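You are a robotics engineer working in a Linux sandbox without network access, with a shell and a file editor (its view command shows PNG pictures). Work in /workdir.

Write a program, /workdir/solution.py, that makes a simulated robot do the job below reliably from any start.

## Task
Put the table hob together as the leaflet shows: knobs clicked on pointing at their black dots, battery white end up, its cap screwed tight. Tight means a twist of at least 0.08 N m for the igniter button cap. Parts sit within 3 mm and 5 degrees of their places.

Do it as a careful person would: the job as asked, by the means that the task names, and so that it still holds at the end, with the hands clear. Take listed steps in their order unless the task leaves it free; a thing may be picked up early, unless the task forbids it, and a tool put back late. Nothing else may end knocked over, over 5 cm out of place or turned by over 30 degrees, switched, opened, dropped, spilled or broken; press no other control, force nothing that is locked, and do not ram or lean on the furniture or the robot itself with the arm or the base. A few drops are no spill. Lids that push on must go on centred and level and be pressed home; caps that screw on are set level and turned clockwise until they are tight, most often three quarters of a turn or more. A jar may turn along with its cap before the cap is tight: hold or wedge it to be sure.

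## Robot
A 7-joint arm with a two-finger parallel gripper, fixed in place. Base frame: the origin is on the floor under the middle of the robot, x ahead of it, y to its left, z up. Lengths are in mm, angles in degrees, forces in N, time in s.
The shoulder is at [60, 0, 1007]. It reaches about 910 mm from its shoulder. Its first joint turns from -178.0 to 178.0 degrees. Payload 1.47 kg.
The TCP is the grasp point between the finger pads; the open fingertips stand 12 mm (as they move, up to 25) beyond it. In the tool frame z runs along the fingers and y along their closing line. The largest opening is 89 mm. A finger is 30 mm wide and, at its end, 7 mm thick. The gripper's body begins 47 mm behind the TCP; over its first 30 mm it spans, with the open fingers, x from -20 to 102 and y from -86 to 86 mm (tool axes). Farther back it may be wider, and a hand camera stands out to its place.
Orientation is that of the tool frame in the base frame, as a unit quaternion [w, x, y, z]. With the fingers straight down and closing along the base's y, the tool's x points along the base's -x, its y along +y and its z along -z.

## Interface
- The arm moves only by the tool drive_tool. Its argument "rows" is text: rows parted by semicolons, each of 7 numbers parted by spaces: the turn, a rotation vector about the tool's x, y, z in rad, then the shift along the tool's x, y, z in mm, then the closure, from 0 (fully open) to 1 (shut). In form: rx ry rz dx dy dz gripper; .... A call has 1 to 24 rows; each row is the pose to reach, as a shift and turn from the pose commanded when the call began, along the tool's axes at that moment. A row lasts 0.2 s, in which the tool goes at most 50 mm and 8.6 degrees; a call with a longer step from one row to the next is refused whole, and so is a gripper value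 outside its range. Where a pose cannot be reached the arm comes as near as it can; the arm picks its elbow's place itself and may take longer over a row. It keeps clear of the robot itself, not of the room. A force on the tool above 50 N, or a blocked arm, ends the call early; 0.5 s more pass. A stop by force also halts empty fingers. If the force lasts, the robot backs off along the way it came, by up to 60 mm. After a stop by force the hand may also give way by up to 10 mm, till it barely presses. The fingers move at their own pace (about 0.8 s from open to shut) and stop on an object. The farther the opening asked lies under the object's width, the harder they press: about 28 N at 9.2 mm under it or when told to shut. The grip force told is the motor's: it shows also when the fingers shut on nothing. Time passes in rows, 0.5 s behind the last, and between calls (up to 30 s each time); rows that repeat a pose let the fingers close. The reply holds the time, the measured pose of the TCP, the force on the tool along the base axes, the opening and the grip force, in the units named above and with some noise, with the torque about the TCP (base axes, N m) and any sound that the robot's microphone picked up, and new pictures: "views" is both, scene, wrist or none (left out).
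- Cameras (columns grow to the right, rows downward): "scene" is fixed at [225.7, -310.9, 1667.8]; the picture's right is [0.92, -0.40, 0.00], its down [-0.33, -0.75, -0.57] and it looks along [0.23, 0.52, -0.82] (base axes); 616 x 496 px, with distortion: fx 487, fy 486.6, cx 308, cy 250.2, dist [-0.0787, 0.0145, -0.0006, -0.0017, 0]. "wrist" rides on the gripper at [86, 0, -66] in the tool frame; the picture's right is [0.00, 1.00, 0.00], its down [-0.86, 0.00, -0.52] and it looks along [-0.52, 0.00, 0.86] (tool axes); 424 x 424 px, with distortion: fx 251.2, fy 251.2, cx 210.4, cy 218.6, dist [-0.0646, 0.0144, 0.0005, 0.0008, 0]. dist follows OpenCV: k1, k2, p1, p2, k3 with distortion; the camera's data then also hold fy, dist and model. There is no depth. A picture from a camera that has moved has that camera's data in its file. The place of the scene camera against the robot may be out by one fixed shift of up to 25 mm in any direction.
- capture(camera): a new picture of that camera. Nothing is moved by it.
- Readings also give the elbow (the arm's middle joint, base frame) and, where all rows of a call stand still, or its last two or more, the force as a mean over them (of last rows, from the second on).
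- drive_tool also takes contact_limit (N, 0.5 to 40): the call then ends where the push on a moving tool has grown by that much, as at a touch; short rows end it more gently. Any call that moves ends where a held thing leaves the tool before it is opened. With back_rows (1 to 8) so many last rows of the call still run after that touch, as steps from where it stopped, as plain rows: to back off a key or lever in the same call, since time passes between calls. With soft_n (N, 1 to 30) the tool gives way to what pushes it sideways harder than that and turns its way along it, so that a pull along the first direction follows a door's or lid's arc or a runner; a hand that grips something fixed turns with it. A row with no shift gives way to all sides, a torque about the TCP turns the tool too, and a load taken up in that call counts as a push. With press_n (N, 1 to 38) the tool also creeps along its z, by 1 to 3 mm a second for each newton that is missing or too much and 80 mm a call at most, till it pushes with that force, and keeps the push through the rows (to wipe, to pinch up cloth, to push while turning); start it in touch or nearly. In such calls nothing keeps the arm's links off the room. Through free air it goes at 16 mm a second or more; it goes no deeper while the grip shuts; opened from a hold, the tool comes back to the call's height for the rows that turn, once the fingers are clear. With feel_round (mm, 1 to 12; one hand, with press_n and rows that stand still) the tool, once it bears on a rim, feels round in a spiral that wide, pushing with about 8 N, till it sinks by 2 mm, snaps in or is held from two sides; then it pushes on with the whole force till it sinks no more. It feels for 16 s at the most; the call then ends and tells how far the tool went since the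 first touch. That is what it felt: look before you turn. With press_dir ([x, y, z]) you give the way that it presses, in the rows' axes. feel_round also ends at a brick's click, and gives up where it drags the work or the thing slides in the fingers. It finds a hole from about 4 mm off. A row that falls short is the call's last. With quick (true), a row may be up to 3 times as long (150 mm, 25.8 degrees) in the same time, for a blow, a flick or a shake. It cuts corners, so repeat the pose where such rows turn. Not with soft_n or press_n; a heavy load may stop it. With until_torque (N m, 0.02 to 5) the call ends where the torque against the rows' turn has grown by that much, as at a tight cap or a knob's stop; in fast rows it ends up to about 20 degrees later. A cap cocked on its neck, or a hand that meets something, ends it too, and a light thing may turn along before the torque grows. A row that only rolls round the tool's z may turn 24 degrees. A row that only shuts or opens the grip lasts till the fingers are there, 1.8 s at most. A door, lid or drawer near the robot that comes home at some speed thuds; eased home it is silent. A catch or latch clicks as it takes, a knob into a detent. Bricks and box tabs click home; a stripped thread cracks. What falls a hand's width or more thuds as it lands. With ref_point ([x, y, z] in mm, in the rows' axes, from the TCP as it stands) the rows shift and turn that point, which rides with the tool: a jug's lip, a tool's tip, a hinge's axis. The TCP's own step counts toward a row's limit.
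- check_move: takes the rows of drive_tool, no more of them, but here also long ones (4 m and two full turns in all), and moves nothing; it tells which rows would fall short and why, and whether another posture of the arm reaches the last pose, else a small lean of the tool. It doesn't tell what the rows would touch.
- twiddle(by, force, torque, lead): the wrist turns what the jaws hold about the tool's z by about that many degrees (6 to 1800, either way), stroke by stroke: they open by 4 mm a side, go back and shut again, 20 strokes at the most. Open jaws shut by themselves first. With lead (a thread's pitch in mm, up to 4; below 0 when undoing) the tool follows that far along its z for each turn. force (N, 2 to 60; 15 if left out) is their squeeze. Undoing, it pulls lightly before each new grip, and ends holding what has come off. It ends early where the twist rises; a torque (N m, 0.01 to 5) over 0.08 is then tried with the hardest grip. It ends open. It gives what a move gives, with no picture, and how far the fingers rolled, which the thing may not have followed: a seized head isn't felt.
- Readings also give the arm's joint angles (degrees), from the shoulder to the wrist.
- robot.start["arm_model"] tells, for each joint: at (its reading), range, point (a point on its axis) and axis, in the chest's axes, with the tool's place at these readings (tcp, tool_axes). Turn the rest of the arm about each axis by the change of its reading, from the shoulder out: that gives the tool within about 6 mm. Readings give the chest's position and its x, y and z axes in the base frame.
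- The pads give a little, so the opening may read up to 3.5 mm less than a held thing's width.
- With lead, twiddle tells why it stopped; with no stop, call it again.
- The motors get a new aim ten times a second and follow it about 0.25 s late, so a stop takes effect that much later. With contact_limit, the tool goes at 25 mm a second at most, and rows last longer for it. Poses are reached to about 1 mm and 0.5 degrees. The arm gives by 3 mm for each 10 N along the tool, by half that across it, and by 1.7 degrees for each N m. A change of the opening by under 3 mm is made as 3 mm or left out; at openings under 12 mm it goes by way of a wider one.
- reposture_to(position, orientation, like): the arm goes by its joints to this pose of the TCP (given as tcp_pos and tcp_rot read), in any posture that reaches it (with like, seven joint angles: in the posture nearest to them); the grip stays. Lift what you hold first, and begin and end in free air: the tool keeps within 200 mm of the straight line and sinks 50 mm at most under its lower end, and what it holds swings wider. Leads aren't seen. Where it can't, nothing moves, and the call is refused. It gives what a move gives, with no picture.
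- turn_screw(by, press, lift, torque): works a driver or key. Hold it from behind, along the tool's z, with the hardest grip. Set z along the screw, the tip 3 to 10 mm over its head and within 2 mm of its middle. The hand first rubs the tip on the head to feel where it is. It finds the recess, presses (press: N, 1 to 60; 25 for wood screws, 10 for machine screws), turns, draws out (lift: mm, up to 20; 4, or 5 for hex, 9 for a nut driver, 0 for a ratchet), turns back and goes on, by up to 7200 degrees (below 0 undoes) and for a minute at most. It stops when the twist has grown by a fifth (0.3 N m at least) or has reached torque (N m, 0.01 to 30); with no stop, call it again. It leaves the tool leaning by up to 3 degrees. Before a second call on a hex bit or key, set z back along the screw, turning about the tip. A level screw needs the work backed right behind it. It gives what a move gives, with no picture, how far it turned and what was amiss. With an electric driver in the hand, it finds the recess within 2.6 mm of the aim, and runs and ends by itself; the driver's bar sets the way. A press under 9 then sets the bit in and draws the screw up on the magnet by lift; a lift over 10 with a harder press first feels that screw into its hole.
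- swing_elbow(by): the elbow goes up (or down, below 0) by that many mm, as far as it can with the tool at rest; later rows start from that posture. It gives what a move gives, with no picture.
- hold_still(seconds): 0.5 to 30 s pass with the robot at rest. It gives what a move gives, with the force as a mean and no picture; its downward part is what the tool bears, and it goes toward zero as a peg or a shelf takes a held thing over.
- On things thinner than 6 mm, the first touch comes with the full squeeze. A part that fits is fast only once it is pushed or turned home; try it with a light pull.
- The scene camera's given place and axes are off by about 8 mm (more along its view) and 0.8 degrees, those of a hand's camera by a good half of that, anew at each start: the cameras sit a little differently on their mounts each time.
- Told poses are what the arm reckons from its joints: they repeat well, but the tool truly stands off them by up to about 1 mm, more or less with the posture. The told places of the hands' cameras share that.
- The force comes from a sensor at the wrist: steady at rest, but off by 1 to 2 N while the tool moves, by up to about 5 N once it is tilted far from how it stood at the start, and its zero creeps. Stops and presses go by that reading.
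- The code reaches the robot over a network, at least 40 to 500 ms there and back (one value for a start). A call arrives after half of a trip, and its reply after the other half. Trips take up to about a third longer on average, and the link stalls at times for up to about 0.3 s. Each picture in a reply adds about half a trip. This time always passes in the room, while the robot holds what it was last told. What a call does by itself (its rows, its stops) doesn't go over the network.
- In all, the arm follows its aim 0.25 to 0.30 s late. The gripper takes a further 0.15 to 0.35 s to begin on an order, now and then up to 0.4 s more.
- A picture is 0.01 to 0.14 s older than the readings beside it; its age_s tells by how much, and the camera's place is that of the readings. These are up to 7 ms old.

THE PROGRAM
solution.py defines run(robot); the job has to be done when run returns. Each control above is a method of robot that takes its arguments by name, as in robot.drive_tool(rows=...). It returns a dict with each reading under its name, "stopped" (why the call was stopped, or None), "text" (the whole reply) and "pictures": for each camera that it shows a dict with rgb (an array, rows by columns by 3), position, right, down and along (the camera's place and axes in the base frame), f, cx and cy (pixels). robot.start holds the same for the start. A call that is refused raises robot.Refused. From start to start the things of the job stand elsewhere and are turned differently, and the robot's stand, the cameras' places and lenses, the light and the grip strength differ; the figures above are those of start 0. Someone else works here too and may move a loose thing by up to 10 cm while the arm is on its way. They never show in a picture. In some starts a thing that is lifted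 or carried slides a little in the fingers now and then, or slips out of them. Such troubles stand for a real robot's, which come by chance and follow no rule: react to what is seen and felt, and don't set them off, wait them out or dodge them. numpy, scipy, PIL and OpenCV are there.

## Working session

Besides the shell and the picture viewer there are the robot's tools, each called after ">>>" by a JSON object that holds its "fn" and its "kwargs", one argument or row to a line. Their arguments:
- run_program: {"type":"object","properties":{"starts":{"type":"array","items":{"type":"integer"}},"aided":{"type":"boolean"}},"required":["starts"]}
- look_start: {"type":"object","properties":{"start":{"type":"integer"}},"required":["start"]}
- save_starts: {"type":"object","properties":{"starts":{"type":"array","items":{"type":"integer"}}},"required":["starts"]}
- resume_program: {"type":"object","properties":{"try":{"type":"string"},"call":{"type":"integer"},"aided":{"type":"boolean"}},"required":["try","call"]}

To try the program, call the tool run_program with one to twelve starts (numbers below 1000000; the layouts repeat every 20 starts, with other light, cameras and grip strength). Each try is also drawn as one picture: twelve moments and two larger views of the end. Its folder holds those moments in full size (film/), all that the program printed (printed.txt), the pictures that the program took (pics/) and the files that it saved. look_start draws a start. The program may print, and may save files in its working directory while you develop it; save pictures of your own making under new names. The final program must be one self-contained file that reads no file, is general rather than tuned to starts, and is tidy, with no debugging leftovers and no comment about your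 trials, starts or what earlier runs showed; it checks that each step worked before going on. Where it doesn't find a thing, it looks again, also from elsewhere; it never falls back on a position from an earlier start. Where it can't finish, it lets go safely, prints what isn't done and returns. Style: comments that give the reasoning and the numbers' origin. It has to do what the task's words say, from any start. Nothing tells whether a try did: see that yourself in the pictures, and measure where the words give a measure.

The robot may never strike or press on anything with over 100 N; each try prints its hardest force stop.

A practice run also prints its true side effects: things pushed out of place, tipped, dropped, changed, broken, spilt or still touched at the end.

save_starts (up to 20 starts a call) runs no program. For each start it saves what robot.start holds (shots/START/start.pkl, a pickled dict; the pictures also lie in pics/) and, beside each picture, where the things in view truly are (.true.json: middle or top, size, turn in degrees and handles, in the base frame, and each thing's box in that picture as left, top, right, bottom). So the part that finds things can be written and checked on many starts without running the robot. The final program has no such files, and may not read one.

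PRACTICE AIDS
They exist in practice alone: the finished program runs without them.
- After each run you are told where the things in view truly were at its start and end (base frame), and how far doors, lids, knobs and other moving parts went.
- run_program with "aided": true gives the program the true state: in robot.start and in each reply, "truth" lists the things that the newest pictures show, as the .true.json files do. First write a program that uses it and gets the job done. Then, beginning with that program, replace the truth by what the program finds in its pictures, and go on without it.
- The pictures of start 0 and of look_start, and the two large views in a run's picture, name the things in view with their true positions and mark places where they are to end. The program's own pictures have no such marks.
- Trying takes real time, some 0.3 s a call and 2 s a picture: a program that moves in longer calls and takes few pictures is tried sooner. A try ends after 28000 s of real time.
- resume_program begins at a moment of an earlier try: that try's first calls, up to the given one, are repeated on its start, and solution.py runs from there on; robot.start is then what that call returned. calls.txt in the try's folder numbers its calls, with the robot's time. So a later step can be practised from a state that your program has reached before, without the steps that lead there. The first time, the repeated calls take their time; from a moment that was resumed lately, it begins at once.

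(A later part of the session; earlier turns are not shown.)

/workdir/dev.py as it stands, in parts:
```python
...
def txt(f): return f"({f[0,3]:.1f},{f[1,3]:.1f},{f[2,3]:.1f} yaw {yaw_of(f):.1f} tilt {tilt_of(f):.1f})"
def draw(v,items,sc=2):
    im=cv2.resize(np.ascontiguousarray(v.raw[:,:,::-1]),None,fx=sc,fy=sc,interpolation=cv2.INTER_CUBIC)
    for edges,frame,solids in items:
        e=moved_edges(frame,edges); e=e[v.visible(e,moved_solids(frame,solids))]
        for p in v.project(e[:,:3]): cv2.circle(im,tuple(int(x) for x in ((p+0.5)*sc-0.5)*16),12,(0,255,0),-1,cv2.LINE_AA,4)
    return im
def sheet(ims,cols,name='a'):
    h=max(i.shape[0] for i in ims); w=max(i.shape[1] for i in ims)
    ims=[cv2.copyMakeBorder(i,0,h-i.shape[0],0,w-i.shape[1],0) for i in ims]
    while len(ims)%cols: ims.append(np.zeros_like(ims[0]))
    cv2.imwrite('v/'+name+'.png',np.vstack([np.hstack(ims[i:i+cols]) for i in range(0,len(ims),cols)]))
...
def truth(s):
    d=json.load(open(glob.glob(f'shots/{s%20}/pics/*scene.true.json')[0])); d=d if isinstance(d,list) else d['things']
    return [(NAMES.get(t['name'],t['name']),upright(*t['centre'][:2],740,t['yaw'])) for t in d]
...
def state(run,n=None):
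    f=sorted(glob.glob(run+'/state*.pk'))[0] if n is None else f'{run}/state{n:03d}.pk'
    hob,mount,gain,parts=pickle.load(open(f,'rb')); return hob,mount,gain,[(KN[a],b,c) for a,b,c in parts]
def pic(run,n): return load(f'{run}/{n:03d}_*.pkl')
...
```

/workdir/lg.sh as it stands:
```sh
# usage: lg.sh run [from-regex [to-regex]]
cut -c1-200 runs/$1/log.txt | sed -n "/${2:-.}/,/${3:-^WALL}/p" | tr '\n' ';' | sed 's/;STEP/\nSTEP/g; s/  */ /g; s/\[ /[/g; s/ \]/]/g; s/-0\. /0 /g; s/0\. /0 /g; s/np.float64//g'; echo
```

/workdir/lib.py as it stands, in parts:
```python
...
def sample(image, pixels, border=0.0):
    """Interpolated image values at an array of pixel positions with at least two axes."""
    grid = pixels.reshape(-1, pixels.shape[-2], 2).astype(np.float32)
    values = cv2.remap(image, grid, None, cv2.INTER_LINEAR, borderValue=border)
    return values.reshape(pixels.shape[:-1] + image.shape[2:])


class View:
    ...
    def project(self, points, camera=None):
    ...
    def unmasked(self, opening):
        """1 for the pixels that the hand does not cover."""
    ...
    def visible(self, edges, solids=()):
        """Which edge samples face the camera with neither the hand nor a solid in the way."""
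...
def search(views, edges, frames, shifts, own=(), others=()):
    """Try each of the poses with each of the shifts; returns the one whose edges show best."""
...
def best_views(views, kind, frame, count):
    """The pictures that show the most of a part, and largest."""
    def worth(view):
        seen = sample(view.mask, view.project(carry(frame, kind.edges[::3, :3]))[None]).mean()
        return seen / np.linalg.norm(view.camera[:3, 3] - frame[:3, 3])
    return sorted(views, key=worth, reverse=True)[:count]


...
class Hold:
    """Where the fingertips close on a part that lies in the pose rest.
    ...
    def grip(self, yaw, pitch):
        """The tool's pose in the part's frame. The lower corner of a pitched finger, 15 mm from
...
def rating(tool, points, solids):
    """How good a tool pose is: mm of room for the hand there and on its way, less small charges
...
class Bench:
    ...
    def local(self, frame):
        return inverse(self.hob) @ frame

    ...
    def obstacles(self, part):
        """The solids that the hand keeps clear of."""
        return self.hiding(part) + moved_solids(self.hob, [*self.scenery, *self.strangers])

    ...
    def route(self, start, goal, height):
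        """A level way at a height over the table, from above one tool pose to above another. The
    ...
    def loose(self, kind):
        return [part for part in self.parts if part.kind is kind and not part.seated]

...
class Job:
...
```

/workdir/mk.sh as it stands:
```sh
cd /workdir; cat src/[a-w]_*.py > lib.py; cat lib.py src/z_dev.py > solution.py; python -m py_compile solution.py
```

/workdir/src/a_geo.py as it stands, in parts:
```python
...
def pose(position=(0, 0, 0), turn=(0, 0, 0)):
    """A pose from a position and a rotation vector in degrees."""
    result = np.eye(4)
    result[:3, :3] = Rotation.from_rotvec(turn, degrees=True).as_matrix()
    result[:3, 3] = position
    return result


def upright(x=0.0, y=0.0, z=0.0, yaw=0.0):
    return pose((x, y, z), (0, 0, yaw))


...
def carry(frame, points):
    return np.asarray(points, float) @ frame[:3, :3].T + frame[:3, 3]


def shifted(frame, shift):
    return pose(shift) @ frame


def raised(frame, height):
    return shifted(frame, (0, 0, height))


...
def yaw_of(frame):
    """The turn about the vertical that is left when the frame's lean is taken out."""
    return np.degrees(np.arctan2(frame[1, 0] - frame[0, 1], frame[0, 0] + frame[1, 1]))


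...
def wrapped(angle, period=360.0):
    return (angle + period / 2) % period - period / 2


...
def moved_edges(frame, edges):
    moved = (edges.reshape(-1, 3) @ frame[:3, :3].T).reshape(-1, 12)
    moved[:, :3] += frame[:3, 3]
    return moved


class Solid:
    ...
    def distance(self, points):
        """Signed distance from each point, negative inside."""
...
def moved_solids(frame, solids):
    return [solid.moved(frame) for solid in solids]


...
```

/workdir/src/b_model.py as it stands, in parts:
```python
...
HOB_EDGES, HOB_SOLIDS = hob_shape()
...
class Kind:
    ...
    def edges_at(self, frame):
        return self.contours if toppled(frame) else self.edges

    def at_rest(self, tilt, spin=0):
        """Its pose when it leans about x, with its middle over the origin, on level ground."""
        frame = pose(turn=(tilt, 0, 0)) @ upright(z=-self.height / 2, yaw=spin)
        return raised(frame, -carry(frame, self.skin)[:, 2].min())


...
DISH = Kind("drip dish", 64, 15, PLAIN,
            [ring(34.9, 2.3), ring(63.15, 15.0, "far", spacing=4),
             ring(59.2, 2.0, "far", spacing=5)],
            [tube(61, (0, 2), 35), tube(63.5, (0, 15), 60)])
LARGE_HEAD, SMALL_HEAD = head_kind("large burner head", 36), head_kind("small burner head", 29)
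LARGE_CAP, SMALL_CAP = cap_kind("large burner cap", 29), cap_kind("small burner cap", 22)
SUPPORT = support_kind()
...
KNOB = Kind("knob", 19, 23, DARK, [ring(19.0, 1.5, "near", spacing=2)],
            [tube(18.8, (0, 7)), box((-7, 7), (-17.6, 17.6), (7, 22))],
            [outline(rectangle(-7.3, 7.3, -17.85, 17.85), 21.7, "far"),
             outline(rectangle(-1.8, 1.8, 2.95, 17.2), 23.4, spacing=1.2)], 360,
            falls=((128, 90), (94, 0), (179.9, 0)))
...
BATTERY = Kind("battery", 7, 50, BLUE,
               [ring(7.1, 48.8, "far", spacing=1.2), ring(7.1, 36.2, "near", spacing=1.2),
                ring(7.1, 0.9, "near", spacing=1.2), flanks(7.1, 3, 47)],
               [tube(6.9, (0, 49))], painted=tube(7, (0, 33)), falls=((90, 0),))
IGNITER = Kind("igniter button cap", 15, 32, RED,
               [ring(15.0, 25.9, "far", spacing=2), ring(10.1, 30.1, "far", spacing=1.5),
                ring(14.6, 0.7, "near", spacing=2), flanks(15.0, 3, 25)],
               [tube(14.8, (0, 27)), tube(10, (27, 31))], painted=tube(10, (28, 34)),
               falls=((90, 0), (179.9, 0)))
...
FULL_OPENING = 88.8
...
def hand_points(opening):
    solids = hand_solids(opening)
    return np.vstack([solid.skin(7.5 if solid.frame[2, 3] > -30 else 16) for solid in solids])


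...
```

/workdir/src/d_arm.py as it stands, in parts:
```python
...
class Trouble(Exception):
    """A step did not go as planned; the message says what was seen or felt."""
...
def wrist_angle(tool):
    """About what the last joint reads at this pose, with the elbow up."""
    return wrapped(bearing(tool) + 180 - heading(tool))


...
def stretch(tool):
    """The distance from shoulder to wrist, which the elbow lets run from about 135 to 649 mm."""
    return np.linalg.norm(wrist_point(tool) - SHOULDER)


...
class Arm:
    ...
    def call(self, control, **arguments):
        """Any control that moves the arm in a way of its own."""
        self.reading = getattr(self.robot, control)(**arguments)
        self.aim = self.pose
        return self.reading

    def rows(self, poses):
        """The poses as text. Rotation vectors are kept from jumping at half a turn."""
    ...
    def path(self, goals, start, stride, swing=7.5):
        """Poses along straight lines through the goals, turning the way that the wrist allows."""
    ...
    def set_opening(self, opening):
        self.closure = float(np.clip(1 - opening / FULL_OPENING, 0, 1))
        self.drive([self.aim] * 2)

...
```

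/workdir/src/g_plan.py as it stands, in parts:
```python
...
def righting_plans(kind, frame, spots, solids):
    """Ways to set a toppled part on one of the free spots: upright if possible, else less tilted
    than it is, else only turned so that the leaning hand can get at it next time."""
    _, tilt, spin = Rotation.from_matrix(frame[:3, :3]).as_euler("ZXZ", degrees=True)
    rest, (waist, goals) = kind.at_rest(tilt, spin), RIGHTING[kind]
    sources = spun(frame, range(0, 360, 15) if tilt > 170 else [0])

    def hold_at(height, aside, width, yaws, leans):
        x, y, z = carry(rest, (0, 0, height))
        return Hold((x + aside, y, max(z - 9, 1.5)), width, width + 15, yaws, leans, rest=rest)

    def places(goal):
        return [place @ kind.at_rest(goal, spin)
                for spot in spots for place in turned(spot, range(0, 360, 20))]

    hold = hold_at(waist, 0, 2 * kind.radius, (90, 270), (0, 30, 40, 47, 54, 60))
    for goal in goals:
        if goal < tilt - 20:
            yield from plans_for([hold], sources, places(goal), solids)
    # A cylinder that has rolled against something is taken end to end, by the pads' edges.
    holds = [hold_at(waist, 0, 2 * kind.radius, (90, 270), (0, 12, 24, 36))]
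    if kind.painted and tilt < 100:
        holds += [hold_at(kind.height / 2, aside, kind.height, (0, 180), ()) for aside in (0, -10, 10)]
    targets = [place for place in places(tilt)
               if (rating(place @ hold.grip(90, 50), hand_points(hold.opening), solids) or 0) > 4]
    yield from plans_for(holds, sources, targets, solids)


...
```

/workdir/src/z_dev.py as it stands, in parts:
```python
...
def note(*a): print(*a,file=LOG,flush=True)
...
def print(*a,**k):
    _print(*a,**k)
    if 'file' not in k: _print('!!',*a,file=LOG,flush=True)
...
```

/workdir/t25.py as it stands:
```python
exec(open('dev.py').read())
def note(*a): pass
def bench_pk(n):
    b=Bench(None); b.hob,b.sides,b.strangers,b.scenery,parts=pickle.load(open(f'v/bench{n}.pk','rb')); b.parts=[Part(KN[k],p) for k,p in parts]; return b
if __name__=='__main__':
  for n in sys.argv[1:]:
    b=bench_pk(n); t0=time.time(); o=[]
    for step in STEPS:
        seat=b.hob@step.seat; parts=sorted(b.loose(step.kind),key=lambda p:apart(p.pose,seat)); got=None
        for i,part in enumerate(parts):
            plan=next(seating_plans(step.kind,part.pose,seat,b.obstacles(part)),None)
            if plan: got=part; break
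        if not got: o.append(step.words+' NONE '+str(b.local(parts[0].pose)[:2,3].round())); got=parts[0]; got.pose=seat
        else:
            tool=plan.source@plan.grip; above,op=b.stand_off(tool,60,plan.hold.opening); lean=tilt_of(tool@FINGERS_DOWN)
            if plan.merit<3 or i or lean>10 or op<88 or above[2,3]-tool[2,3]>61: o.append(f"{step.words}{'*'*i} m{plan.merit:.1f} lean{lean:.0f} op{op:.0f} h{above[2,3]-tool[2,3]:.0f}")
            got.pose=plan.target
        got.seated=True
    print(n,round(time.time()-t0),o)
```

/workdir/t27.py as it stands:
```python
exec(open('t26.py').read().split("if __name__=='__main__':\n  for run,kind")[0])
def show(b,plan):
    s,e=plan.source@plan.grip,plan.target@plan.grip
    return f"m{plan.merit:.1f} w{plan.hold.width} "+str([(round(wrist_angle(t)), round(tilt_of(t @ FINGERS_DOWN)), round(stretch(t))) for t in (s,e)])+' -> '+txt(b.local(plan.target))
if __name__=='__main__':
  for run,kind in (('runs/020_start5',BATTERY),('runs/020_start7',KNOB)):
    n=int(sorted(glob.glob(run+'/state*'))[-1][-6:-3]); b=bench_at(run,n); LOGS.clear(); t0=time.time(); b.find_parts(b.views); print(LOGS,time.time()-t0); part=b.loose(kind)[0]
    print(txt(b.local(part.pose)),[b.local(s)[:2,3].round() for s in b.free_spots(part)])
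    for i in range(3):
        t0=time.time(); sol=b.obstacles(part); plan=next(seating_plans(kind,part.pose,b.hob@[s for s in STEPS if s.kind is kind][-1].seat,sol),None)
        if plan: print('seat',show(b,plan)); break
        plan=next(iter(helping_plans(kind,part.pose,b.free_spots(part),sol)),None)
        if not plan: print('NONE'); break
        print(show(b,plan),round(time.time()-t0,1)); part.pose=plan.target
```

```bash
cd /workdir; cat > t28.py <<'E'
exec(open('t25.py').read().split("if __name__")[0])
b=bench_pk('xbattery'); part=b.loose(BATTERY)[0]; kind=BATTERY
part.pose=b.hob@upright(27.6,-205.8,0,-153)@shifted(kind.at_rest(90),(0,25,0)); print(txt(b.local(part.pose)), b.local(part.pose)[:3,2]); sol=b.obstacles(part)
rest=kind.at_rest(90,0); x,y,z=carry(rest,(0,0,31)); h=Hold((x,y,1.5),14,29,rest=rest); pts=hand_points(29)
for yaw in (90,270):
  for p in (0,12,-12,24,-24,36,50,-50):
    tool=part.pose@h.grip(yaw,p); P=carry(tool,pts); d=[s.distance(P).min() for s in sol]; i=int(np.argmin(d))
    print(yaw,p,round(wrist_angle(tool)),round(stretch(tool)),round(stretch(raised(tool,90))),round(min(d),1),b.local(sol[i].frame)[:3,3].round(),pts[sol[i].distance(P).argmin()].round(),rating(tool,pts,sol))
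for yaw in range(0,360,40):
    t=b.hob@upright(-93,-188,0,yaw)@rest; tool=t@h.grip(90,50); P=carry(tool,pts); d=[s.distance(P).min() for s in sol]; i=int(np.argmin(d))
    print(yaw,round(wrist_angle(tool)),round(stretch(tool)),round(stretch(raised(tool,90))),round(min(d),1),b.local(sol[i].frame)[:3,3].round(),pts[sol[i].distance(P).argmin()].round(),rating(tool,pts,sol))
E
python t28.py
```

```text
(50.3,-250.4,6.9 yaw -153.0 tilt 90.0) [-4.53990500e-01  8.91006524e-01  2.22044605e-16]
90 0 -4 220 240 1.7 [  0.   0. -25.] [-15. -22.  25.] 9.677380014455537
90 12 -4 275 295 -5.8 [ 0.  0. 31.] [112.  18. -52.] None
90 -12 -4 168 185 1.7 [  0.   0. -25.] [-15. -22.  25.] 9.673503781216851
90 24 -4 331 349 -17.3 [ 0.  0. 31.] [112.  18. -66.] None
90 -24 -4 128 130 1.7 [  0.   0. -25.] [-15. -22.  25.] None
90 36 -4 386 399 -29.5 [ 0.  0. 31.] [112.  18. -80.] None
90 50 -4 448 452 -29.4 [ 0.  0. 31.] [  85.   18. -108.] None
90 -50 -4 134 65 1.6 [  0.   0. -25.] [-15. -22.  25.] None
270 0 176 220 240 1.7 [  0.   0. -25.] [-15. -22.  25.] None
270 12 176 168 185 1.7 [  0.   0. -25.] [ 15. -22.  25.] None
270 -12 176 275 295 1.7 [  0.   0. -25.] [-15. -22.  25.] None
270 24 176 128 130 1.7 [  0.   0. -25.] [ 15. -22.  25.] None
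270 -24 176 331 349 1.7 [  0.   0. -25.] [-15. -22.  25.] None
270 36 176 115 82 1.6 [  0.   0. -25.] [ 15. -22.  25.] None
270 50 176 134 65 -23.3 [  0.   0. -25.] [112. -18. -52.] None
270 -50 176 448 452 -13.0 [ 0.  0. 31.] [-59. -21. -98.] None
0 -140 211 191 -23.3 [  0.   0. -25.] [112. -18. -52.] None
40 178 193 144 -23.3 [  0.   0. -25.] [112. -18. -52.] None
80 137 218 201 -23.3 [  0.   0. -25.] [112. -18. -52.] None
120 96 348 344 -23.3 [  0.   0. -25.] [112. -18. -52.] None
160 56 472 473 -29.4 [ 0.  0. 31.] [  85.  -18. -108.] None
200 18 542 546 -29.4 [ 0.  0. 31.] [  85.    6. -108.] None
240 -21 539 542 -23.3 [  0.   0. -25.] [112. -18. -52.] None
280 -59 463 464 -23.3 [  0.   0. -25.] [112. -18. -52.] None
320 -99 337 332 -23.3 [  0.   0. -25.] [112. -18. -52.] None
```

```bash
cd /workdir; sed -i 's/hold.grip(90, 50)/hold.grip(270, -50)/' src/g_plan.py; sh mk.sh; python t27.py
```

```text
['fallen battery 1.37 0.94 [  28. -206.    7.] 90'] 10.202030658721924
(27.6,-205.8,6.9 yaw -153.0 tilt 90.0) [array([-165., -188.]), array([ -93., -188.]), array([ -18., -188.]), array([255., -68.]), array([-225., -227.])]
m8.6 w14 [(-4, 12, 218), (-14, 12, 320)] -> (255.0,-93.0,6.9 yaw 180.0 tilt 90.0) 1.0
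m4.1 w14 [(-13, 30, 507), (1, 60, 281)] -> (309.0,-23.0,0.0 yaw 160.0 tilt 0.0) 0.9
seat m7.4 w14 [(1, 0, 423), (2, 0, 347)] -> (138.0,-80.0,39.5 yaw -90.0 tilt 0.0)
[] 2.0205044746398926
(-331.5,-214.0,0.0 yaw -108.3 tilt 0.0) [array([-201., -230.]), array([-150., -182.]), array([-234., -167.]), array([ -78., -185.]), array([  -6., -185.])]
seat m5.2 w14.6 [(168, 16, 416), (15, 16, 436)] -> (38.0,-80.0,65.0 yaw -0.0 tilt 0.0)
```

```bash
cd /workdir; cat >> src/z_dev.py <<'E'

import os as _os, re as _re
_m=_re.search(r'start(\d+)',_os.getcwd()); _S=int(_m.group(1)) if _m else -1
note('CWD',_os.getcwd(),_S)
_rng=np.random.default_rng(abs(_S))
_DROPS={1:[BATTERY,IGNITER,KNOB],2:[DISH,SUPPORT,LARGE_CAP,KNOB],3:[LARGE_HEAD,SMALL_HEAD,SMALL_CAP,IGNITER]}.get(_S//1000,[])[:]
_co=Job.carry_over
def _c2(self,target):
    k=self.held.kind
    if k in _DROPS and self.bench.local(target)[2,3]>30:
        _DROPS.remove(k); fly=self.bench.fly; arm=self.arm
        def f(goal,height):
            self.bench.fly=fly
            way=self.bench.route(arm.aim,goal,height); P=arm.path(way,arm.aim,40); n=len(arm.path(way[:1],arm.aim,40)); i=min(max(n+int(_rng.integers(-3,3)),1),len(P)-1)
            P=P[:i+4][:24]; R=arm.rows(P).split('; '); c=1-self.plan.hold.opening/FULL_OPENING
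            R=[r if j<i else r.rsplit(' ',1)[0]+f' {c:.3f}' for j,r in enumerate(R)]
            arm.call('drive_tool',rows='; '.join(R)); note('DROP',k.name,i,n); arm.set_opening(0); raise Trouble('forced drop')
        self.bench.fly=f
    return _co(self,target)
Job.carry_over=_c2
E
sh mk.sh
```

```text
(no output)
```

>>> {"fn": "run_program", "kwargs": {
  "starts": [5,7,1000,1002,2003,3006]
}}

```text
start 5: the program ran to its end; ended at 593 s after 289 calls; force stops 0; side effects: none; picture: runs/021_start5/film.png
truly, at the start (base frame, mm): drip dish middle [405.0, 425.0, 747.0], turned 180.0 degrees; large burner head middle [317.0, 301.0, 753.0], turned 90.0 degrees; large burner cap middle [361.0, 200.0, 747.0], turned 164.0 degrees; pan support middle [583.0, 453.0, 767.0], turned -43.0 degrees; drip dish middle [361.0, -135.0, 747.0], turned -172.0 degrees; small burner head middle [386.0, 0.0, 753.0], turned -67.0 degrees; small burner cap middle [369.0, 113.0, 747.0], turned -25.0 degrees; pan support middle [572.0, -154.0, 767.0], turned -178.0 degrees; battery middle [312.0, 135.0, 765.0], turned 10.0 degrees; hob knob middle [292.0, 396.0, 752.0], turned -168.0 degrees; hob knob middle [298.0, -1.0, 752.0], turned 133.0 degrees; igniter button cap middle [289.0, 63.0, 756.0], turned 162.0 degrees; table hob middle [555.0, 150.0, 784.0], turned -90.0 degrees
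truly, at the end (base frame, mm): drip dish middle [580.0, 240.0, 809.0], turned 135.0 degrees; large burner head middle [581.0, 240.0, 820.0], turned -90.0 degrees; large burner cap middle [581.0, 240.0, 833.0], turned 164.0 degrees; pan support middle [581.0, 240.0, 829.0], turned 0.0 degrees; drip dish middle [580.0, 60.0, 809.0], turned -126.0 degrees; small burner head middle [580.0, 59.0, 820.0], turned -90.0 degrees; small burner cap middle [580.0, 60.0, 833.0], turned -55.0 degrees; pan support middle [581.0, 60.0, 829.0], turned -90.0 degrees; hob knob middle [475.0, 112.0, 816.0], turned -90.0 degrees; hob knob middle [475.0, 188.0, 816.0], turned -90.0 degrees; igniter button cap middle [475.0, 12.0, 821.0], turned 147.0 degrees; table hob middle [555.0, 150.0, 784.0], turned -90.0 degrees; leaflet middle [827.0, 187.0, 873.0], turned -91.0 degrees
The hob is together.

start 7: the program ran to its end; ended at 587 s after 314 calls; force stops 0; side effects: none; picture: runs/021_start7/film.png
truly, at the start (base frame, mm): drip dish middle [455.0, 422.0, 747.0], turned 173.0 degrees; large burner head middle [325.0, 270.0, 753.0], turned -56.0 degrees; large burner cap middle [378.0, 172.0, 747.0], turned 178.0 degrees; pan support middle [681.0, 451.0, 767.0], turned -151.0 degrees; drip dish middle [426.0, -126.0, 747.0], turned -91.0 degrees; small burner head middle [393.0, -8.0, 753.0], turned 96.0 degrees; small burner cap middle [363.0, 73.0, 747.0], turned 34.0 degrees; pan support middle [612.0, -132.0, 767.0], turned -99.0 degrees; battery middle [289.0, 117.0, 765.0], turned -75.0 degrees; hob knob middle [342.0, 481.0, 752.0], turned 162.0 degrees; hob knob middle [306.0, -67.0, 752.0], turned 26.0 degrees; igniter button cap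 middle [288.0, 17.0, 756.0], turned 146.0 degrees
truly, at the end (base frame, mm): drip dish middle [581.0, 240.0, 809.0], turned 128.0 degrees; large burner head middle [581.0, 240.0, 820.0], turned -90.0 degrees; large burner cap middle [581.0, 240.0, 833.0], turned 178.0 degrees; pan support middle [581.0, 239.0, 829.0], turned 180.0 degrees; drip dish middle [580.0, 60.0, 809.0], turned -61.0 degrees; small burner head middle [580.0, 60.0, 820.0], turned -90.0 degrees; small burner cap middle [580.0, 60.0, 833.0], turned 34.0 degrees; pan support middle [580.0, 59.0, 829.0], turned 0.0 degrees; hob knob middle [475.0, 112.0, 816.0], turned -90.0 degrees; hob knob middle [475.0, 188.0, 816.0], turned -90.0 degrees; igniter button cap middle [475.0, 12.0, 821.0], turned 144.0 degrees; table hob middle [555.0, 150.0, 784.0], turned -90.0 degrees
The hob is together.

start 1000: the program ran to its end; ended at 922 s after 502 calls; force stops 0; side effects: none; picture: runs/021_start1000/film.png
truly, at the start (base frame, mm): drip dish middle [426.0, 530.0, 747.0], turned 80.0 degrees; large burner head middle [419.0, 379.0, 753.0], turned -121.0 degrees; large burner cap middle [434.0, 239.0, 747.0], turned -177.0 degrees; pan support middle [621.0, 513.0, 767.0], turned 121.0 degrees; drip dish middle [455.0, -71.0, 747.0], turned -173.0 degrees; small burner head middle [439.0, 56.0, 753.0], turned 10.0 degrees; small burner cap middle [434.0, 137.0, 747.0], turned -144.0 degrees; pan support middle [657.0, -91.0, 767.0], turned -172.0 degrees; battery middle [375.0, 241.0, 765.0], turned -175.0 degrees; hob knob middle [327.0, 312.0, 752.0], turned 118.0 degrees; hob knob middle [336.0, -88.0, 752.0], turned 171.0 degrees; igniter button cap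 middle [367.0, 79.0, 756.0], turned -72.0 degrees; table hob middle [605.0, 200.0, 784.0], turned -90.0 degrees; tap knob middle [385.0, -210.0, 755.0], turned 180.0 degrees
truly, at the end (base frame, mm): drip dish middle [630.0, 290.0, 809.0], turned 50.0 degrees; large burner head middle [631.0, 290.0, 820.0], turned -92.0 degrees; large burner cap middle [631.0, 290.0, 833.0], turned 48.0 degrees; pan support middle [631.0, 290.0, 829.0], turned 90.0 degrees; drip dish middle [631.0, 111.0, 809.0], turned -159.0 degrees; small burner head middle [630.0, 109.0, 820.0], turned -91.0 degrees; small burner cap middle [630.0, 110.0, 833.0], turned -114.0 degrees; pan support middle [630.0, 111.0, 829.0], turned -90.0 degrees; hob knob middle [525.0, 238.0, 816.0], turned -90.0 degrees; hob knob middle [525.0, 162.0, 816.0], turned -90.0 degrees; igniter button cap middle [525.0, 62.0, 821.0], turned 126.0 degrees; table hob middle [605.0, 200.0, 784.0], turned -90.0 degrees; leaflet middle [862.0, 214.0, 873.0], turned -88.0 degrees
small burner head: it does not go into its place
left knob: forced drop
battery: forced drop
igniter button cap: forced drop
The hob is together.

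start 1002: the program ran to its end; ended at 1211 s after 576 calls; force stops 0; side effects: none; picture: runs/021_start1002/film.png
truly, at the start (base frame, mm): drip dish middle [449.0, 422.0, 747.0], turned 93.0 degrees; large burner head middle [470.0, 293.0, 753.0], turned -109.0 degrees; large burner cap middle [457.0, 118.0, 747.0], turned 176.0 degrees; pan support middle [631.0, 374.0, 767.0], turned -90.0 degrees; drip dish middle [558.0, -162.0, 747.0], turned 179.0 degrees; small burner head middle [390.0, -225.0, 753.0], turned 90.0 degrees; small burner cap middle [431.0, 43.0, 747.0], turned -174.0 degrees; pan support middle [800.0, -259.0, 767.0], turned -63.0 degrees; battery middle [439.0, 220.0, 765.0], turned -101.0 degrees; hob knob middle [381.0, 222.0, 752.0], turned -3.0 degrees; hob knob middle [505.0, -20.0, 752.0], turned -88.0 degrees; igniter button cap middle [457.0, -120.0, 756.0], turned 14.0 degrees; tap knob middle [435.0, -310.0, 755.0], turned 180.0 degrees; table hob middle [655.0, 100.0, 784.0], turned -90.0 degrees
truly, at the end (base frame, mm): drip dish middle [681.0, 190.0, 809.0], turned 64.0 degrees; large burner head middle [680.0, 190.0, 820.0], turned -91.0 degrees; large burner cap middle [680.0, 190.0, 833.0], turned 161.0 degrees; pan support middle [682.0, 190.0, 829.0], turned -90.0 degrees; drip dish middle [682.0, 10.0, 809.0], turned -152.0 degrees; small burner head middle [680.0, 10.0, 820.0], turned -90.0 degrees; small burner cap middle [681.0, 10.0, 833.0], turned -173.0 degrees; pan support middle [682.0, 11.0, 829.0], turned 0.0 degrees; hob knob middle [576.0, 62.0, 816.0], turned -90.0 degrees; hob knob middle [575.0, 138.0, 816.0], turned -90.0 degrees; igniter button cap middle [576.0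, -38.0, 821.0], turned 135.0 degrees; table hob middle [656.0, 100.0, 784.0], turned -90.0 degrees; leaflet middle [905.0, 87.0, 873.0], turned -83.0 degrees
left knob: forced drop
battery: forced drop
igniter button cap: forced drop
The hob is together.

start 2003: the program ran to its end; ended at 760 s after 416 calls; force stops 0; side effects: none; picture: runs/021_start2003/film.png
truly, at the start (base frame, mm): drip dish middle [462.0, 422.0, 747.0], turned -178.0 degrees; large burner head middle [292.0, 212.0, 753.0], turned 92.0 degrees; large burner cap middle [386.0, 265.0, 747.0], turned 16.0 degrees; pan support middle [617.0, 413.0, 767.0], turned -91.0 degrees; drip dish middle [395.0, -134.0, 747.0], turned -172.0 degrees; small burner head middle [389.0, 95.0, 753.0], turned 83.0 degrees; small burner cap middle [388.0, 7.0, 747.0], turned -177.0 degrees; pan support middle [610.0, -118.0, 767.0], turned 88.0 degrees; battery middle [268.0, 146.0, 765.0], turned 36.0 degrees; hob knob middle [331.0, 353.0, 752.0], turned -83.0 degrees; hob knob middle [323.0, -19.0, 752.0], turned 56.0 degrees; igniter button cap middle [323.0, 71.0, 756.0], turned 170.0 degrees
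truly, at the end (base frame, mm): drip dish middle [581.0, 239.0, 809.0], turned 142.0 degrees; large burner head middle [581.0, 239.0, 820.0], turned -90.0 degrees; large burner cap middle [580.0, 239.0, 833.0], turned 48.0 degrees; pan support middle [582.0, 239.0, 829.0], turned -90.0 degrees; drip dish middle [581.0, 59.0, 809.0], turned -127.0 degrees; small burner head middle [581.0, 60.0, 820.0], turned -90.0 degrees; small burner cap middle [581.0, 60.0, 833.0], turned 153.0 degrees; pan support middle [581.0, 59.0, 829.0], turned 180.0 degrees; hob knob middle [475.0, 188.0, 816.0], turned -90.0 degrees; hob knob middle [475.0, 112.0, 816.0], turned -90.0 degrees; igniter button cap middle [475.0, 12.0, 821.0], turned 155.0 degrees; table hob middle [555.0, 150.0, 784.0], turned -90.0 degrees
left drip dish: forced drop
large burner cap: forced drop
left pan support: forced drop
left knob: forced drop
The hob is together.

start 3006: the program ran to its end; ended at 732 s after 397 calls; force stops 0; side effects: none; picture: runs/021_start3006/film.png
truly, at the start (base frame, mm): drip dish middle [392.0, 429.0, 747.0], turned 164.0 degrees; large burner head middle [341.0, 272.0, 753.0], turned -91.0 degrees; large burner cap middle [384.0, 175.0, 747.0], turned 169.0 degrees; pan support middle [571.0, 420.0, 767.0], turned -94.0 degrees; drip dish middle [438.0, -135.0, 747.0], turned 16.0 degrees; small burner head middle [367.0, 14.0, 753.0], turned -59.0 degrees; small burner cap middle [362.0, 99.0, 747.0], turned -89.0 degrees; pan support middle [687.0, -174.0, 767.0], turned 85.0 degrees; battery middle [283.0, 97.0, 765.0], turned 162.0 degrees; hob knob middle [265.0, 366.0, 752.0], turned 54.0 degrees; hob knob middle [295.0,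 -162.0, 752.0], turned 172.0 degrees; igniter button cap middle [268.0, -9.0, 756.0], turned -6.0 degrees; table hob middle [555.0, 150.0, 784.0], turned -90.0 degrees; tap knob middle [520.0, -275.0, 755.0], turned 180.0 degrees; tap knob middle [335.0, -260.0, 755.0], turned 180.0 degrees; red index cap middle [420.0, -280.0, 748.0], turned 180.0 degrees
truly, at the end (base frame, mm): drip dish middle [581.0, 240.0, 809.0], turned 179.0 degrees; large burner head middle [581.0, 240.0, 820.0], turned -90.0 degrees; large burner cap middle [384.0, 175.0, 747.0], turned 169.0 degrees; pan support middle [571.0, 420.0, 767.0], turned -94.0 degrees; drip dish middle [581.0, 59.0, 809.0], turned 46.0 degrees; small burner head middle [458.0, -179.0, 753.0], turned -116.0 degrees; small burner cap middle [362.0, 99.0, 747.0], turned -89.0 degrees; pan support middle [687.0, -174.0, 767.0], turned 85.0 degrees; battery middle [283.0, 97.0, 765.0], turned 162.0 degrees; hob knob middle [265.0, 366.0, 752.0], turned 54.0 degrees; hob knob middle [295.0, -162.0, 752.0], turned 172.0 degrees; igniter button cap middle [261.0, -11.0, 756.0], turned -5.0 degrees; table hob middle [555.0, 150.0, 784.0], turned -90.0 degrees; leaflet middle [792.0, 255.0, 873.0], turned -90.0 degrees
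truly, parts that move: light switch rocker turns from -7 (shut) to 7 (open) degrees: -7 at the start, -7 to -7 on the way, -7 at the end
large burner head: forced drop
small burner head: forced drop
small burner head: it is not where it was seen
small burner head: it is not where it was seen
small burner head: it is not where it was seen
small burner head: it is not where it was seen
small burner head: it is not where it was seen
small burner head: it is not where it was seen
small burner head: it is not where it was seen
small burner head: it is not where it was seen
Not done: small burner head, large burner cap, small burner cap, left pan support, right pan support, left knob, right knob, battery, igniter button cap
```

```bash
cd /workdir; f(){ sh lg.sh "$@" | sed 's/hob \[[-0-9. ]*\] -\?[0-9.]* mount[^;]*strangers [0-9]*//g; s/hob \[[-0-9. ]*\] [0-9.]*;//g' | cut -c1-1100; }; f 021_start1000 "STEP small burner head 0" "STEP large burner cap"; f 021_start1000 "STEP left knob 0" "STEP review"; echo; f 021_start3006 "STEP large burner head 0" "STEP small burner head 4"
```

```text
STEP small burner head 0 134.7;plan 7.5 [(26, 0, 309), (-6, 0, 513)] 0 0;[20] look [0 -0.6 0.] 0.92 60 89;gripped 38.2 -73 0;carry 126;[21] held [-0.3 -0.2 -0.3 0 0 0.] 0.61;lower 10.0 [0.0, 0.0, 0.4] True;lower 10.1 [-0.3, 0.0, 0.2] True;[22] held [-0.9 -0.4 0.4 -1.2 3.7 -0.] 0.86;set [1.3 10.6 4. 0.2];feel None;lower 10.8 [-0.5, -0.1, 0.8] True;[23] held [0 0 0 0 -0.1 0.] 0.88;set [2.8 10.8 3.5 0.8];[24] held [0.1 0.2 0 0 -0.1 -0.] 0.78;lower 12.1 [-0.3, -0.1, -0.5] True;lower 12.1 [-0.2, -0.1, 0.0] True;[25] held [0.2 -0.1 0.1 0 0 0.] 0.85;set [0.7 12.2 0.1 0.1];feel None;lower 11.8 [-0.2, -0.2, 0.6] True;[26] held [0 0 0 0 0 -0.] 0.88;set [3.5 11.8 0.3 0.3];[27] held [0 0 -0.1 0 -0.1 -0.]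 0.82;lower 11.8 [-0.4, -0.1, 0.4] True;lower 11.7 [-0.5, 0.0, 0.4] True;[28] held [0.1 -0.1 0.1 0 0 -0.] 0.88;set [0.8 11.8 0.3 0.2];feel None;lower 12.0 [-0.2, 0.1, 0.5] True;[29] held [0.1 0 0.1 0 0 -0.] 0.86;set [1.8 12.1 0.5 0.3];!! small burner head: it does not go into its place
STEP small burner head 1 233.1;carry 126;lower 0.9 [-0.4, -0.2, 0.0] True;PARTS 38  missing []; [('small b', 63, -170, 0, 0), ('igniter', 121, -238, 0, 0), ('knob', 288, -269, 0, 0), ('large b', -39, -171, 0, 0), ('knob', -112, -277, 0, 0), ('small b', 143, -165, 0, 0), ('battery', -41, -230;plan 4.0 [(58, 0, 309), (156, 0, 513)] 0 0;[39] look [-0.1 -0.8 2.2] 0.88 60 89;gripped 38.2 125 0;carry 127;[40] marks 0.75 0.75 0.1 0.2;held [0.7 0.3 -0.1 -0.1 0 2.1] 0.82;[41] marks 0.8 0.8 0.0 -0.1;held [-0.1 0 0 -0.1 0 0.] 0.77;lower -0.1 [-0.6, -0.3, 0.6] True;[42] confirm [0.9 0.1] 0.82 0
STEP large burner cap 0 307.5;
STEP left knob 0 433.8;plan 9.9 [(-159, 0, 336), (27, 0, 454)] 0 0;[55] look [-0.2 0.4 0.3] 0.88 60 89;gripped 14.0 -90 0;carry 113;DROP knob 1 3;!! left knob: forced drop
STEP left knob 1 454.9;PARTS 64  missing []; [('igniter', 121, -239, 0, 0), ('knob', 288, -269, 0, 0), ('knob', -117, -287, 0, 0), ('battery', -41, -230, 0, 0)];plan 9.9 [(-158, 0, 333), (27, 0, 454)] 0 0;[65] look [0.1 1.1 -0.4] 0.88 60 89;gripped 14.0 -90 0;carry 113;[66] marks 1.0 1.0 0.0 0.0;held [0.6 0 0.3 0 0.2 0.3] 0.98;lower -0.5 [-0.2, -0.2, 0.4] True;push 22 [-0.5, -0.5, 1.5];HEARD snap 536.2;push 30 [-0.2, -0.3, 0.6];[67] confirm [0.3 0.2] 0.92 3
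STEP right knob 0 540.6;plan 11.8 [(82, 0, 215), (19, 0, 425)] 0 0;[68] look [0.1 0 0.3] 0.92 60 89;gripped 14.0 -90 0;carry 112;[69] marks 0.91 0.91 0.0 0.0;held [-0.2 -0.2 0.1 0 0.2 -0.3] 0.94;lower -0.6 [-0.3, -0.4, 0.7] True;HEARD snap 567.9;push 22 [-0.1, -0.1, -1.2];[70] confirm [0.2 0.4] 0.91 3
STEP battery 0 572.1;plan 7.4 [(7, 0, 323), (-7, 0, 400)] 0 0;[71] look [-0.4 0.6 0.] 0.95 60 89;gripped 14.0 0 0;carry 127;DROP battery 3 3;!! battery: forced drop
STEP battery 1 589.4;fallen battery 1.37 0.95 [-34. -226. 7.] 90;PARTS 80  missing []; [('igniter', 121, -238, 0, 0), ('battery', -34, -226, 7, 90)];plan 3.9 [(-88, 30, 346), (1, 60, 236)] 90 0;[81] look [-1.3 1.1 -0.] 0.77 60 89;gripped 14.0 90 30;carry 102;lower 2.0 [-0.9, 0.4, -0.2] True;lower 1.7 [-0.9, 0.5, 2.6] True
STEP battery 2 667.0;PARTS 90  missing []; [('igniter', 121, -238, 0, 0), ('battery', -91, -217, 0, 0)];plan 7.4 [(-3, 0, 365), (-7, 0, 400)] 0 0;[91] look [-0.2 0.4 0.] 0.87 60 89;gripped 14.0 0 0;carry 127;[92] held [0.3 -0.1 0.3 0 -0.2 0.] 0.97;lower -2.8 [-0.3, -0.6, -0.1] False;[93] confirm [1.4 0.] 1.0 0
STEP igniter button cap 0 731.8;plan 12.0 [(-1, 0, 242), (-7, 0, 402)] 0 0;[94] look [0.1 0.1 0.] 0.93 60 89;gripped 29.9 0 0;carry 123;HEARD thud 747.9;DROP igniter button cap 7 5;!! igniter button cap: forced drop
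STEP igniter button cap 1 749.5;PARTS 103  missing []; [('igniter', 122, -152, 0, 0)];plan 9.3 [(-169, 0, 325), (-7, 0, 402)] 0 0;[104] look [0.2 -0.3 0.] 0.8 60 89;gripped 29.5 0 0;carry 123;[105] held [-0.1 -0.3 -0.5 0 0 -0.] 0.89;lower 4.9 [-0.4, -0.6, 0.1] True;lower -0.1 [0.0, -0.8, 0.4] True;stroke 270 -1.7 0.01 29.5 False;stroke 270 -1.6 0.0 29.5 False;stroke 270 -1.6 0.0 29.5 False;stroke 270 -1.6 0.12 29.5 False;stroke 4 -0.2 -0.12 29.9 True;twist [0.08];twist [0.11];twist [0.1];twist [0.11];twist [0.11];twist [0.24, 0.22, 0.13];[106] confirm [0.3 0.] 0.99 0
STEP review 0 0;

STEP large burner head 0 110.6;plan 10.2 [(-118, 0, 316), (-138, 0, 504)] 0 0;[17] look [0.2 0 0.6] 0.93 60 89;gripped 50.3 73 0;carry 125;DROP large burner head 2 5;!! large burner head: forced drop
STEP large burner head 1 133.6;PARTS 26  missing []; [('small b', 51, -193, 0, 0), ('knob', -216, -291, 0, 0), ('knob', 312, -260, 0, 0), ('small b', 136, -188, 0, 0), ('large b', -135, -195, 0, 0), ('large b', -25, -171, 0, 0), ('igniter', 159, -28;plan 10.2 [(-112, 0, 339), (-138, 0, 504)] 0 0;[27] look [0.3 0 1.1] 0.95 60 89;gripped 50.3 73 0;carry 125;[28] marks 0.45 0.4 -0.0 -0.0;held [-0.5 0 0.5 0 -0.2 -0.6] 0.76;lower 0.2 [-0.2, 0.1, 0.7] True;[29] confirm [0.5 0.2] 0.9 3
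STEP small burner head 0 218.2;plan 9.2 [(117, 0, 232), (152, 0, 456)] 0 0;[30] look [0 -0.1 -0.5] 0.93 60 89;gripped 37.7 125 0;carry 127;DROP small burner head 2 5;!! small burner head: forced drop
STEP small burner head 1 243.7;fallen small burner head 1.08 0.86 [150 -251. 31.] 163;PARTS 39  missing []; [('small b', 51, -193, 0, 0), ('knob', 313, -260, 0, 0), ('knob', -216, -291, 0, 0), ('large b', -25, -171, 0, 0), ('pan sup', -270, 16, 0, 0), ('pan sup', 324, 132, 0, 0), ('battery', 53, -272, 0;plan 11.5 [(-5, 0, 165), (-4, 0, 364)] 163 163;[40] look [-0.3 0.3 -3.6] 0.84 60 89;gripped 57.7 -95 0;carry 85;lower 0.5 [-0.1, -0.2, 0.6] True
STEP small burner head 2 336.2;PARTS 49  missing []; [('large b', -25, -171, 0, 0), ('small b', 51, -193, 0, 0), ('knob', 313, -260, 0, 0), ('knob', -216, -291, 0, 0), ('igniter', 161, -294, 0, 0), ('pan sup', -270, 16, 0, 0), ('battery', 53, -272, ;plan 9.5 [(20, 0, 362), (-156, 0, 456)] 0 0;[50] look [-3.1 3.2 2.8] 0.45 60 89;!! small burner head: it is not where it was seen
STEP small burner head 3 381.0;PARTS 59  missing []; [('small b', 51, -193, 0, 0), ('knob', 313, -260, 0, 0), ('large b', -25, -171, 0, 0), ('knob', -216, -291, 0, 0), ('pan sup', 324, 132, 0, 0), ('pan sup', -270, 16, 0, 0), ('igniter', 161, -294, ;plan 9.5 [(20, 0, 362), (-156, 0, 456)] 0 0;[60] look [-2.7 3. 3.] 0.43 60 89;!! small burner head: it is not where it was seen
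STEP small burner head 4 432.8;
```

```bash
cd /workdir; cat > t29.py <<'E'
exec(open('dev.py').read())
def note(*a): pass
run='runs/021_start1000'
for n in (10,38):
    hob,m,g,parts=state(run,n); print([txt(p) for k,p,s in parts if k is SMALL_HEAD])
hob,m,g,parts=state(run,10); P=[p for k,p,s in parts if k is SMALL_HEAD][0]
ims=[]
for n in (20,21,22,25,40):
    v=pic(run,n); im=draw(v,[(SMALL_HEAD.edges,P,SMALL_HEAD.solids)] if n==20 else [],2); ims.append(im[200:700,174:674])
run='runs/021_start3006'
for n in (40,50):
    v=pic(run,n); hob,m,g,parts=state(run,n-1); P=[p for k,p,s in parts if k is SMALL_HEAD][0]; print(txt(P))
    im=draw(v,[(SMALL_HEAD.edges_at(P),P,SMALL_HEAD.solids)],2); ims.append(im[200:700,174:674])
ims.append(draw(pic(run,50),[],2)[200:700,174:674])
sheet(ims,4)
E
python t29.py
```

```text
['(439.8,57.3,740.7 yaw -124.7 tilt 0.0)']
['(440.6,57.1,740.7 yaw 6.0 tilt 0.0)']
(303.9,-0.3,770.4 yaw -80.2 tilt 163.5)
(459.0,-180.4,739.6 yaw 63.0 tilt 0.0)
```

View /workdir/v/a.png

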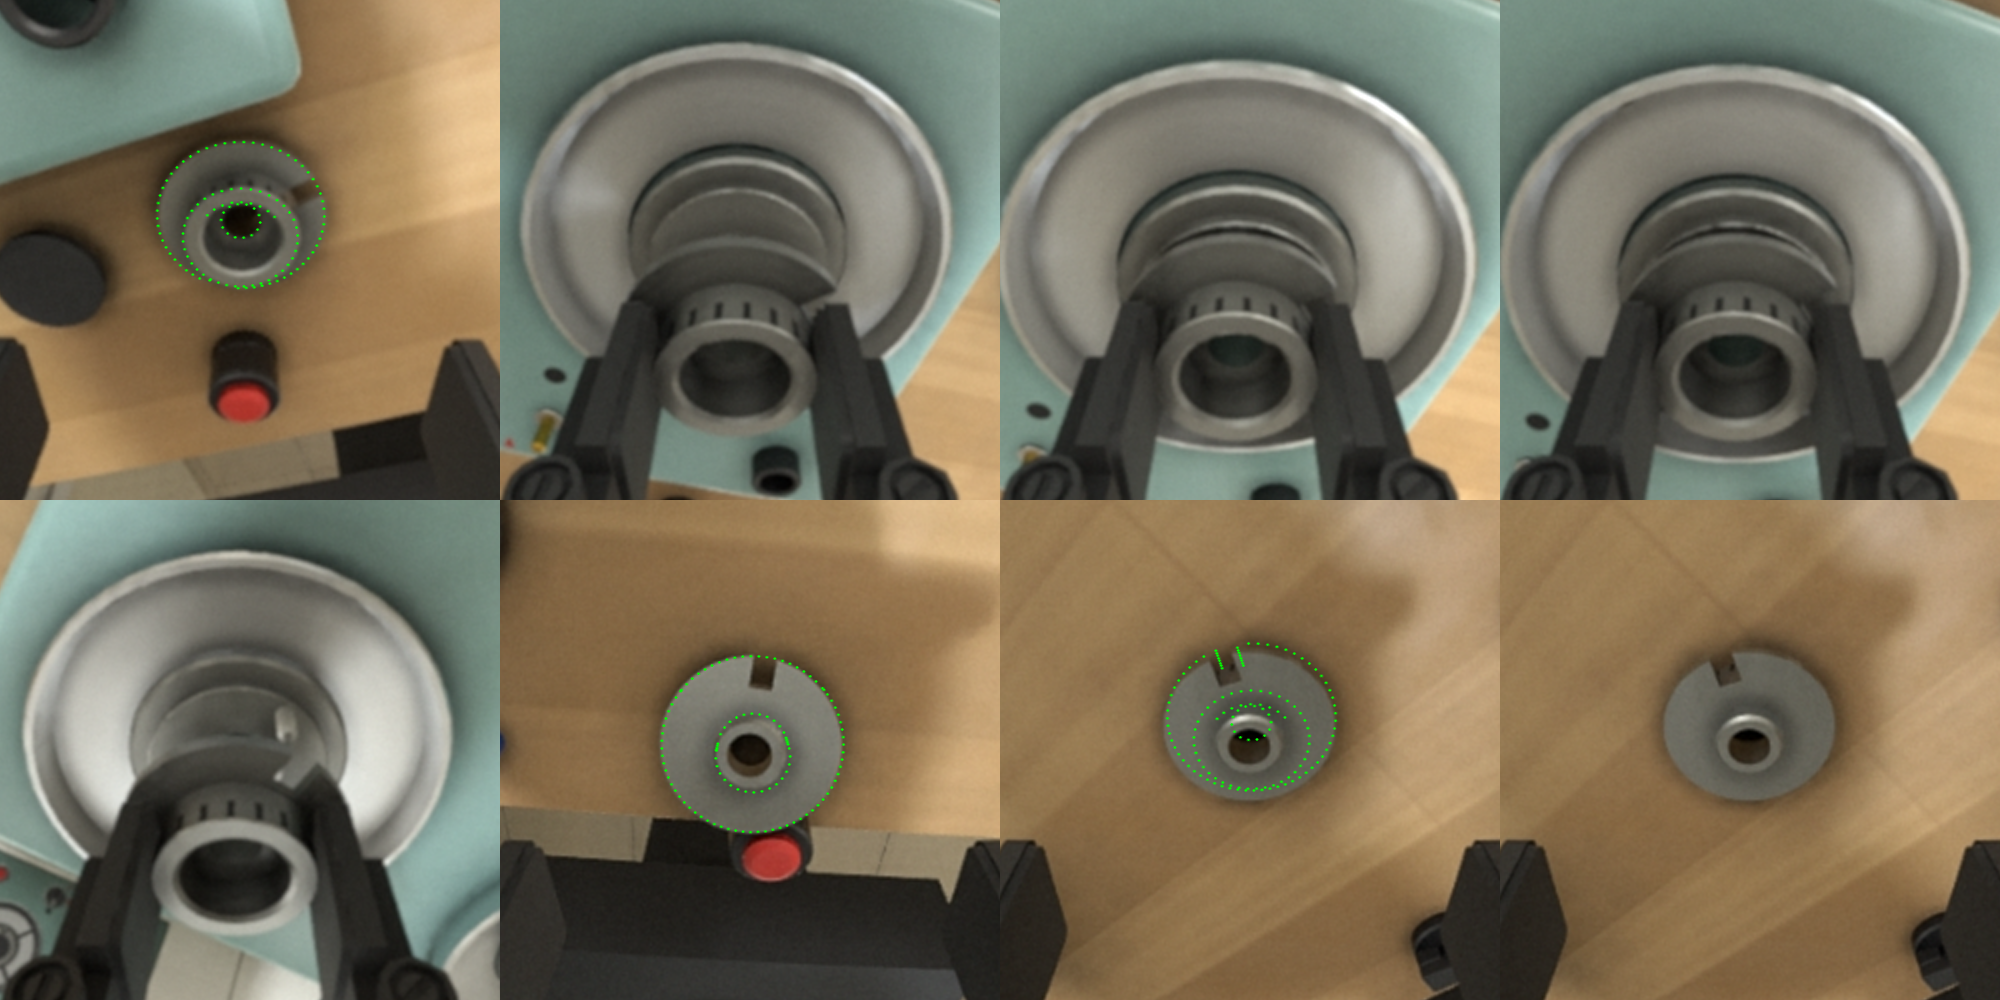

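```bash
cd /workdir; cat > t30.py <<'E'
exec(open('dev.py').read())
def note(*a): pass
def views_of(run):
    hob,m,g,parts=state(run); vs=[pic(run,i) for i in range(1,11)]
    for v in vs: v.camera=v.told@m; v.mask=v.unmasked(88.8)
    return hob,g,parts,vs
def profile(views,kind,frame,others):
    turns=np.arange(0,360,2.0); a=np.radians(turns-90)
    tot=np.zeros(len(a)); cnt=np.zeros(len(a))
    for v in views:
        for r in (kind.radius-2.5,kind.radius-5):
            e=np.zeros((len(a),12)); e[:,0]=r*np.cos(a); e[:,1]=r*np.sin(a); e[:,2]=12.5; e=moved_edges(frame,e)
            seen=v.visible(e,[*moved_solids(frame,kind.solids),*others])
            if seen.sum()<40: continue
            c=sample(v.rgb,v.project(e[:,:3])[None])[0]
            warm=(c[:,0]-c[:,2])/(c[:,0]+c[:,2]+10)
            d=warm-np.median(warm[seen]); tot+=d*seen; cnt+=seen
    p=tot/(cnt+1); w=int(7.4/(kind.radius-4)*57.3/2)
    return turns,ndimage.uniform_filter1d(p,w,mode='wrap')
if __name__=='__main__':
  for run in sorted(sum((glob.glob('runs/'+a+'*') for a in sys.argv[1:]),[])):
    hob,g,parts,vs=views_of(run); T=truth(int(run.split('start')[1])); o=[]; hs=moved_solids(hob,HOB_SOLIDS)
    for k,p,_ in parts:
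        if k in (LARGE_HEAD,SMALL_HEAD):
            tf=[t for kk,t in T if kk is k][0]; base=upright(*p[:3,3],yaw_of(tf))
            t,pr=profile(best_views(vs,k,p,5),k,base,hs); i=pr.argmax(); second=pr[np.abs(wrapped(t-t[i]))>25].max()
            o.append(f"{wrapped(yaw_of(p)-yaw_of(tf)):6.1f} | {wrapped(t[i]):4.0f} {pr[i]:.3f} {second:.3f}")
    print(run[5:].ljust(14),'    '.join(o))
E
python t30.py 016 017 020 021
```

```text
016_start2       -0.9 |    0 0.121 0.002      -0.6 |    0 0.130 0.007
016_start3       -1.1 |    0 0.126 0.003       1.1 |    2 0.135 0.006
016_start5       -0.3 |    2 0.129 0.003       0.4 |    2 0.149 0.007
016_start6        0.3 |    2 0.112 0.003       0.3 |    0 0.145 0.005
017_start10      -0.2 |    0 0.136 0.001      -0.5 |    0 0.150 0.007
017_start11      -0.1 |    0 0.136 0.002      -0.0 |    2 0.122 0.006
017_start12      -0.2 |    0 0.137 0.004      -0.0 |    2 0.122 0.005
017_start13       0.6 |    2 0.093 0.004      -0.2 |    0 0.141 0.011
017_start14       0.8 |    2 0.118 0.013       0.1 |    2 0.116 0.006
017_start15      -0.4 |    0 0.140 0.005       0.9 |    2 0.139 0.006
017_start18       0.6 |    2 0.121 0.005      -0.6 |    2 0.143 0.024
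017_start7       -0.7 |    0 0.142 0.011      -0.2 |    0 0.142 0.005
017_start8       -0.1 |    2 0.127 0.007       1.1 |    2 0.132 0.006
017_start9        0.6 |    2 0.087 0.002       0.1 |    2 0.132 0.016
020_start11      -0.1 |    0 0.137 0.004       0.6 |    2 0.126 0.007
020_start15      -0.1 |    0 0.143 0.006       0.5 |    2 0.136 0.005
020_start5       -0.3 |    2 0.132 0.003       0.2 |    2 0.158 0.007
020_start7       -0.7 |    0 0.142 0.010      -0.4 |    0 0.142 0.006
020_start9        0.5 |    2 0.092 0.001       0.0 |    2 0.137 0.015
021_start1000    -0.4 |    0 0.087 0.009    -134.7 |    2 0.067 0.007
021_start1002    -1.2 |    0 0.078 0.002       1.4 |    0 0.107 0.008
021_start2003    -1.2 |    0 0.143 0.005       1.2 |    2 0.172 0.004
021_start3006     0.5 |    2 0.094 0.007      -0.1 |    0 0.135 0.014
021_start5       -0.3 |    2 0.132 0.003       0.3 |    2 0.155 0.008
021_start7       -0.6 |    0 0.143 0.011      -0.3 |    0 0.143 0.006
```

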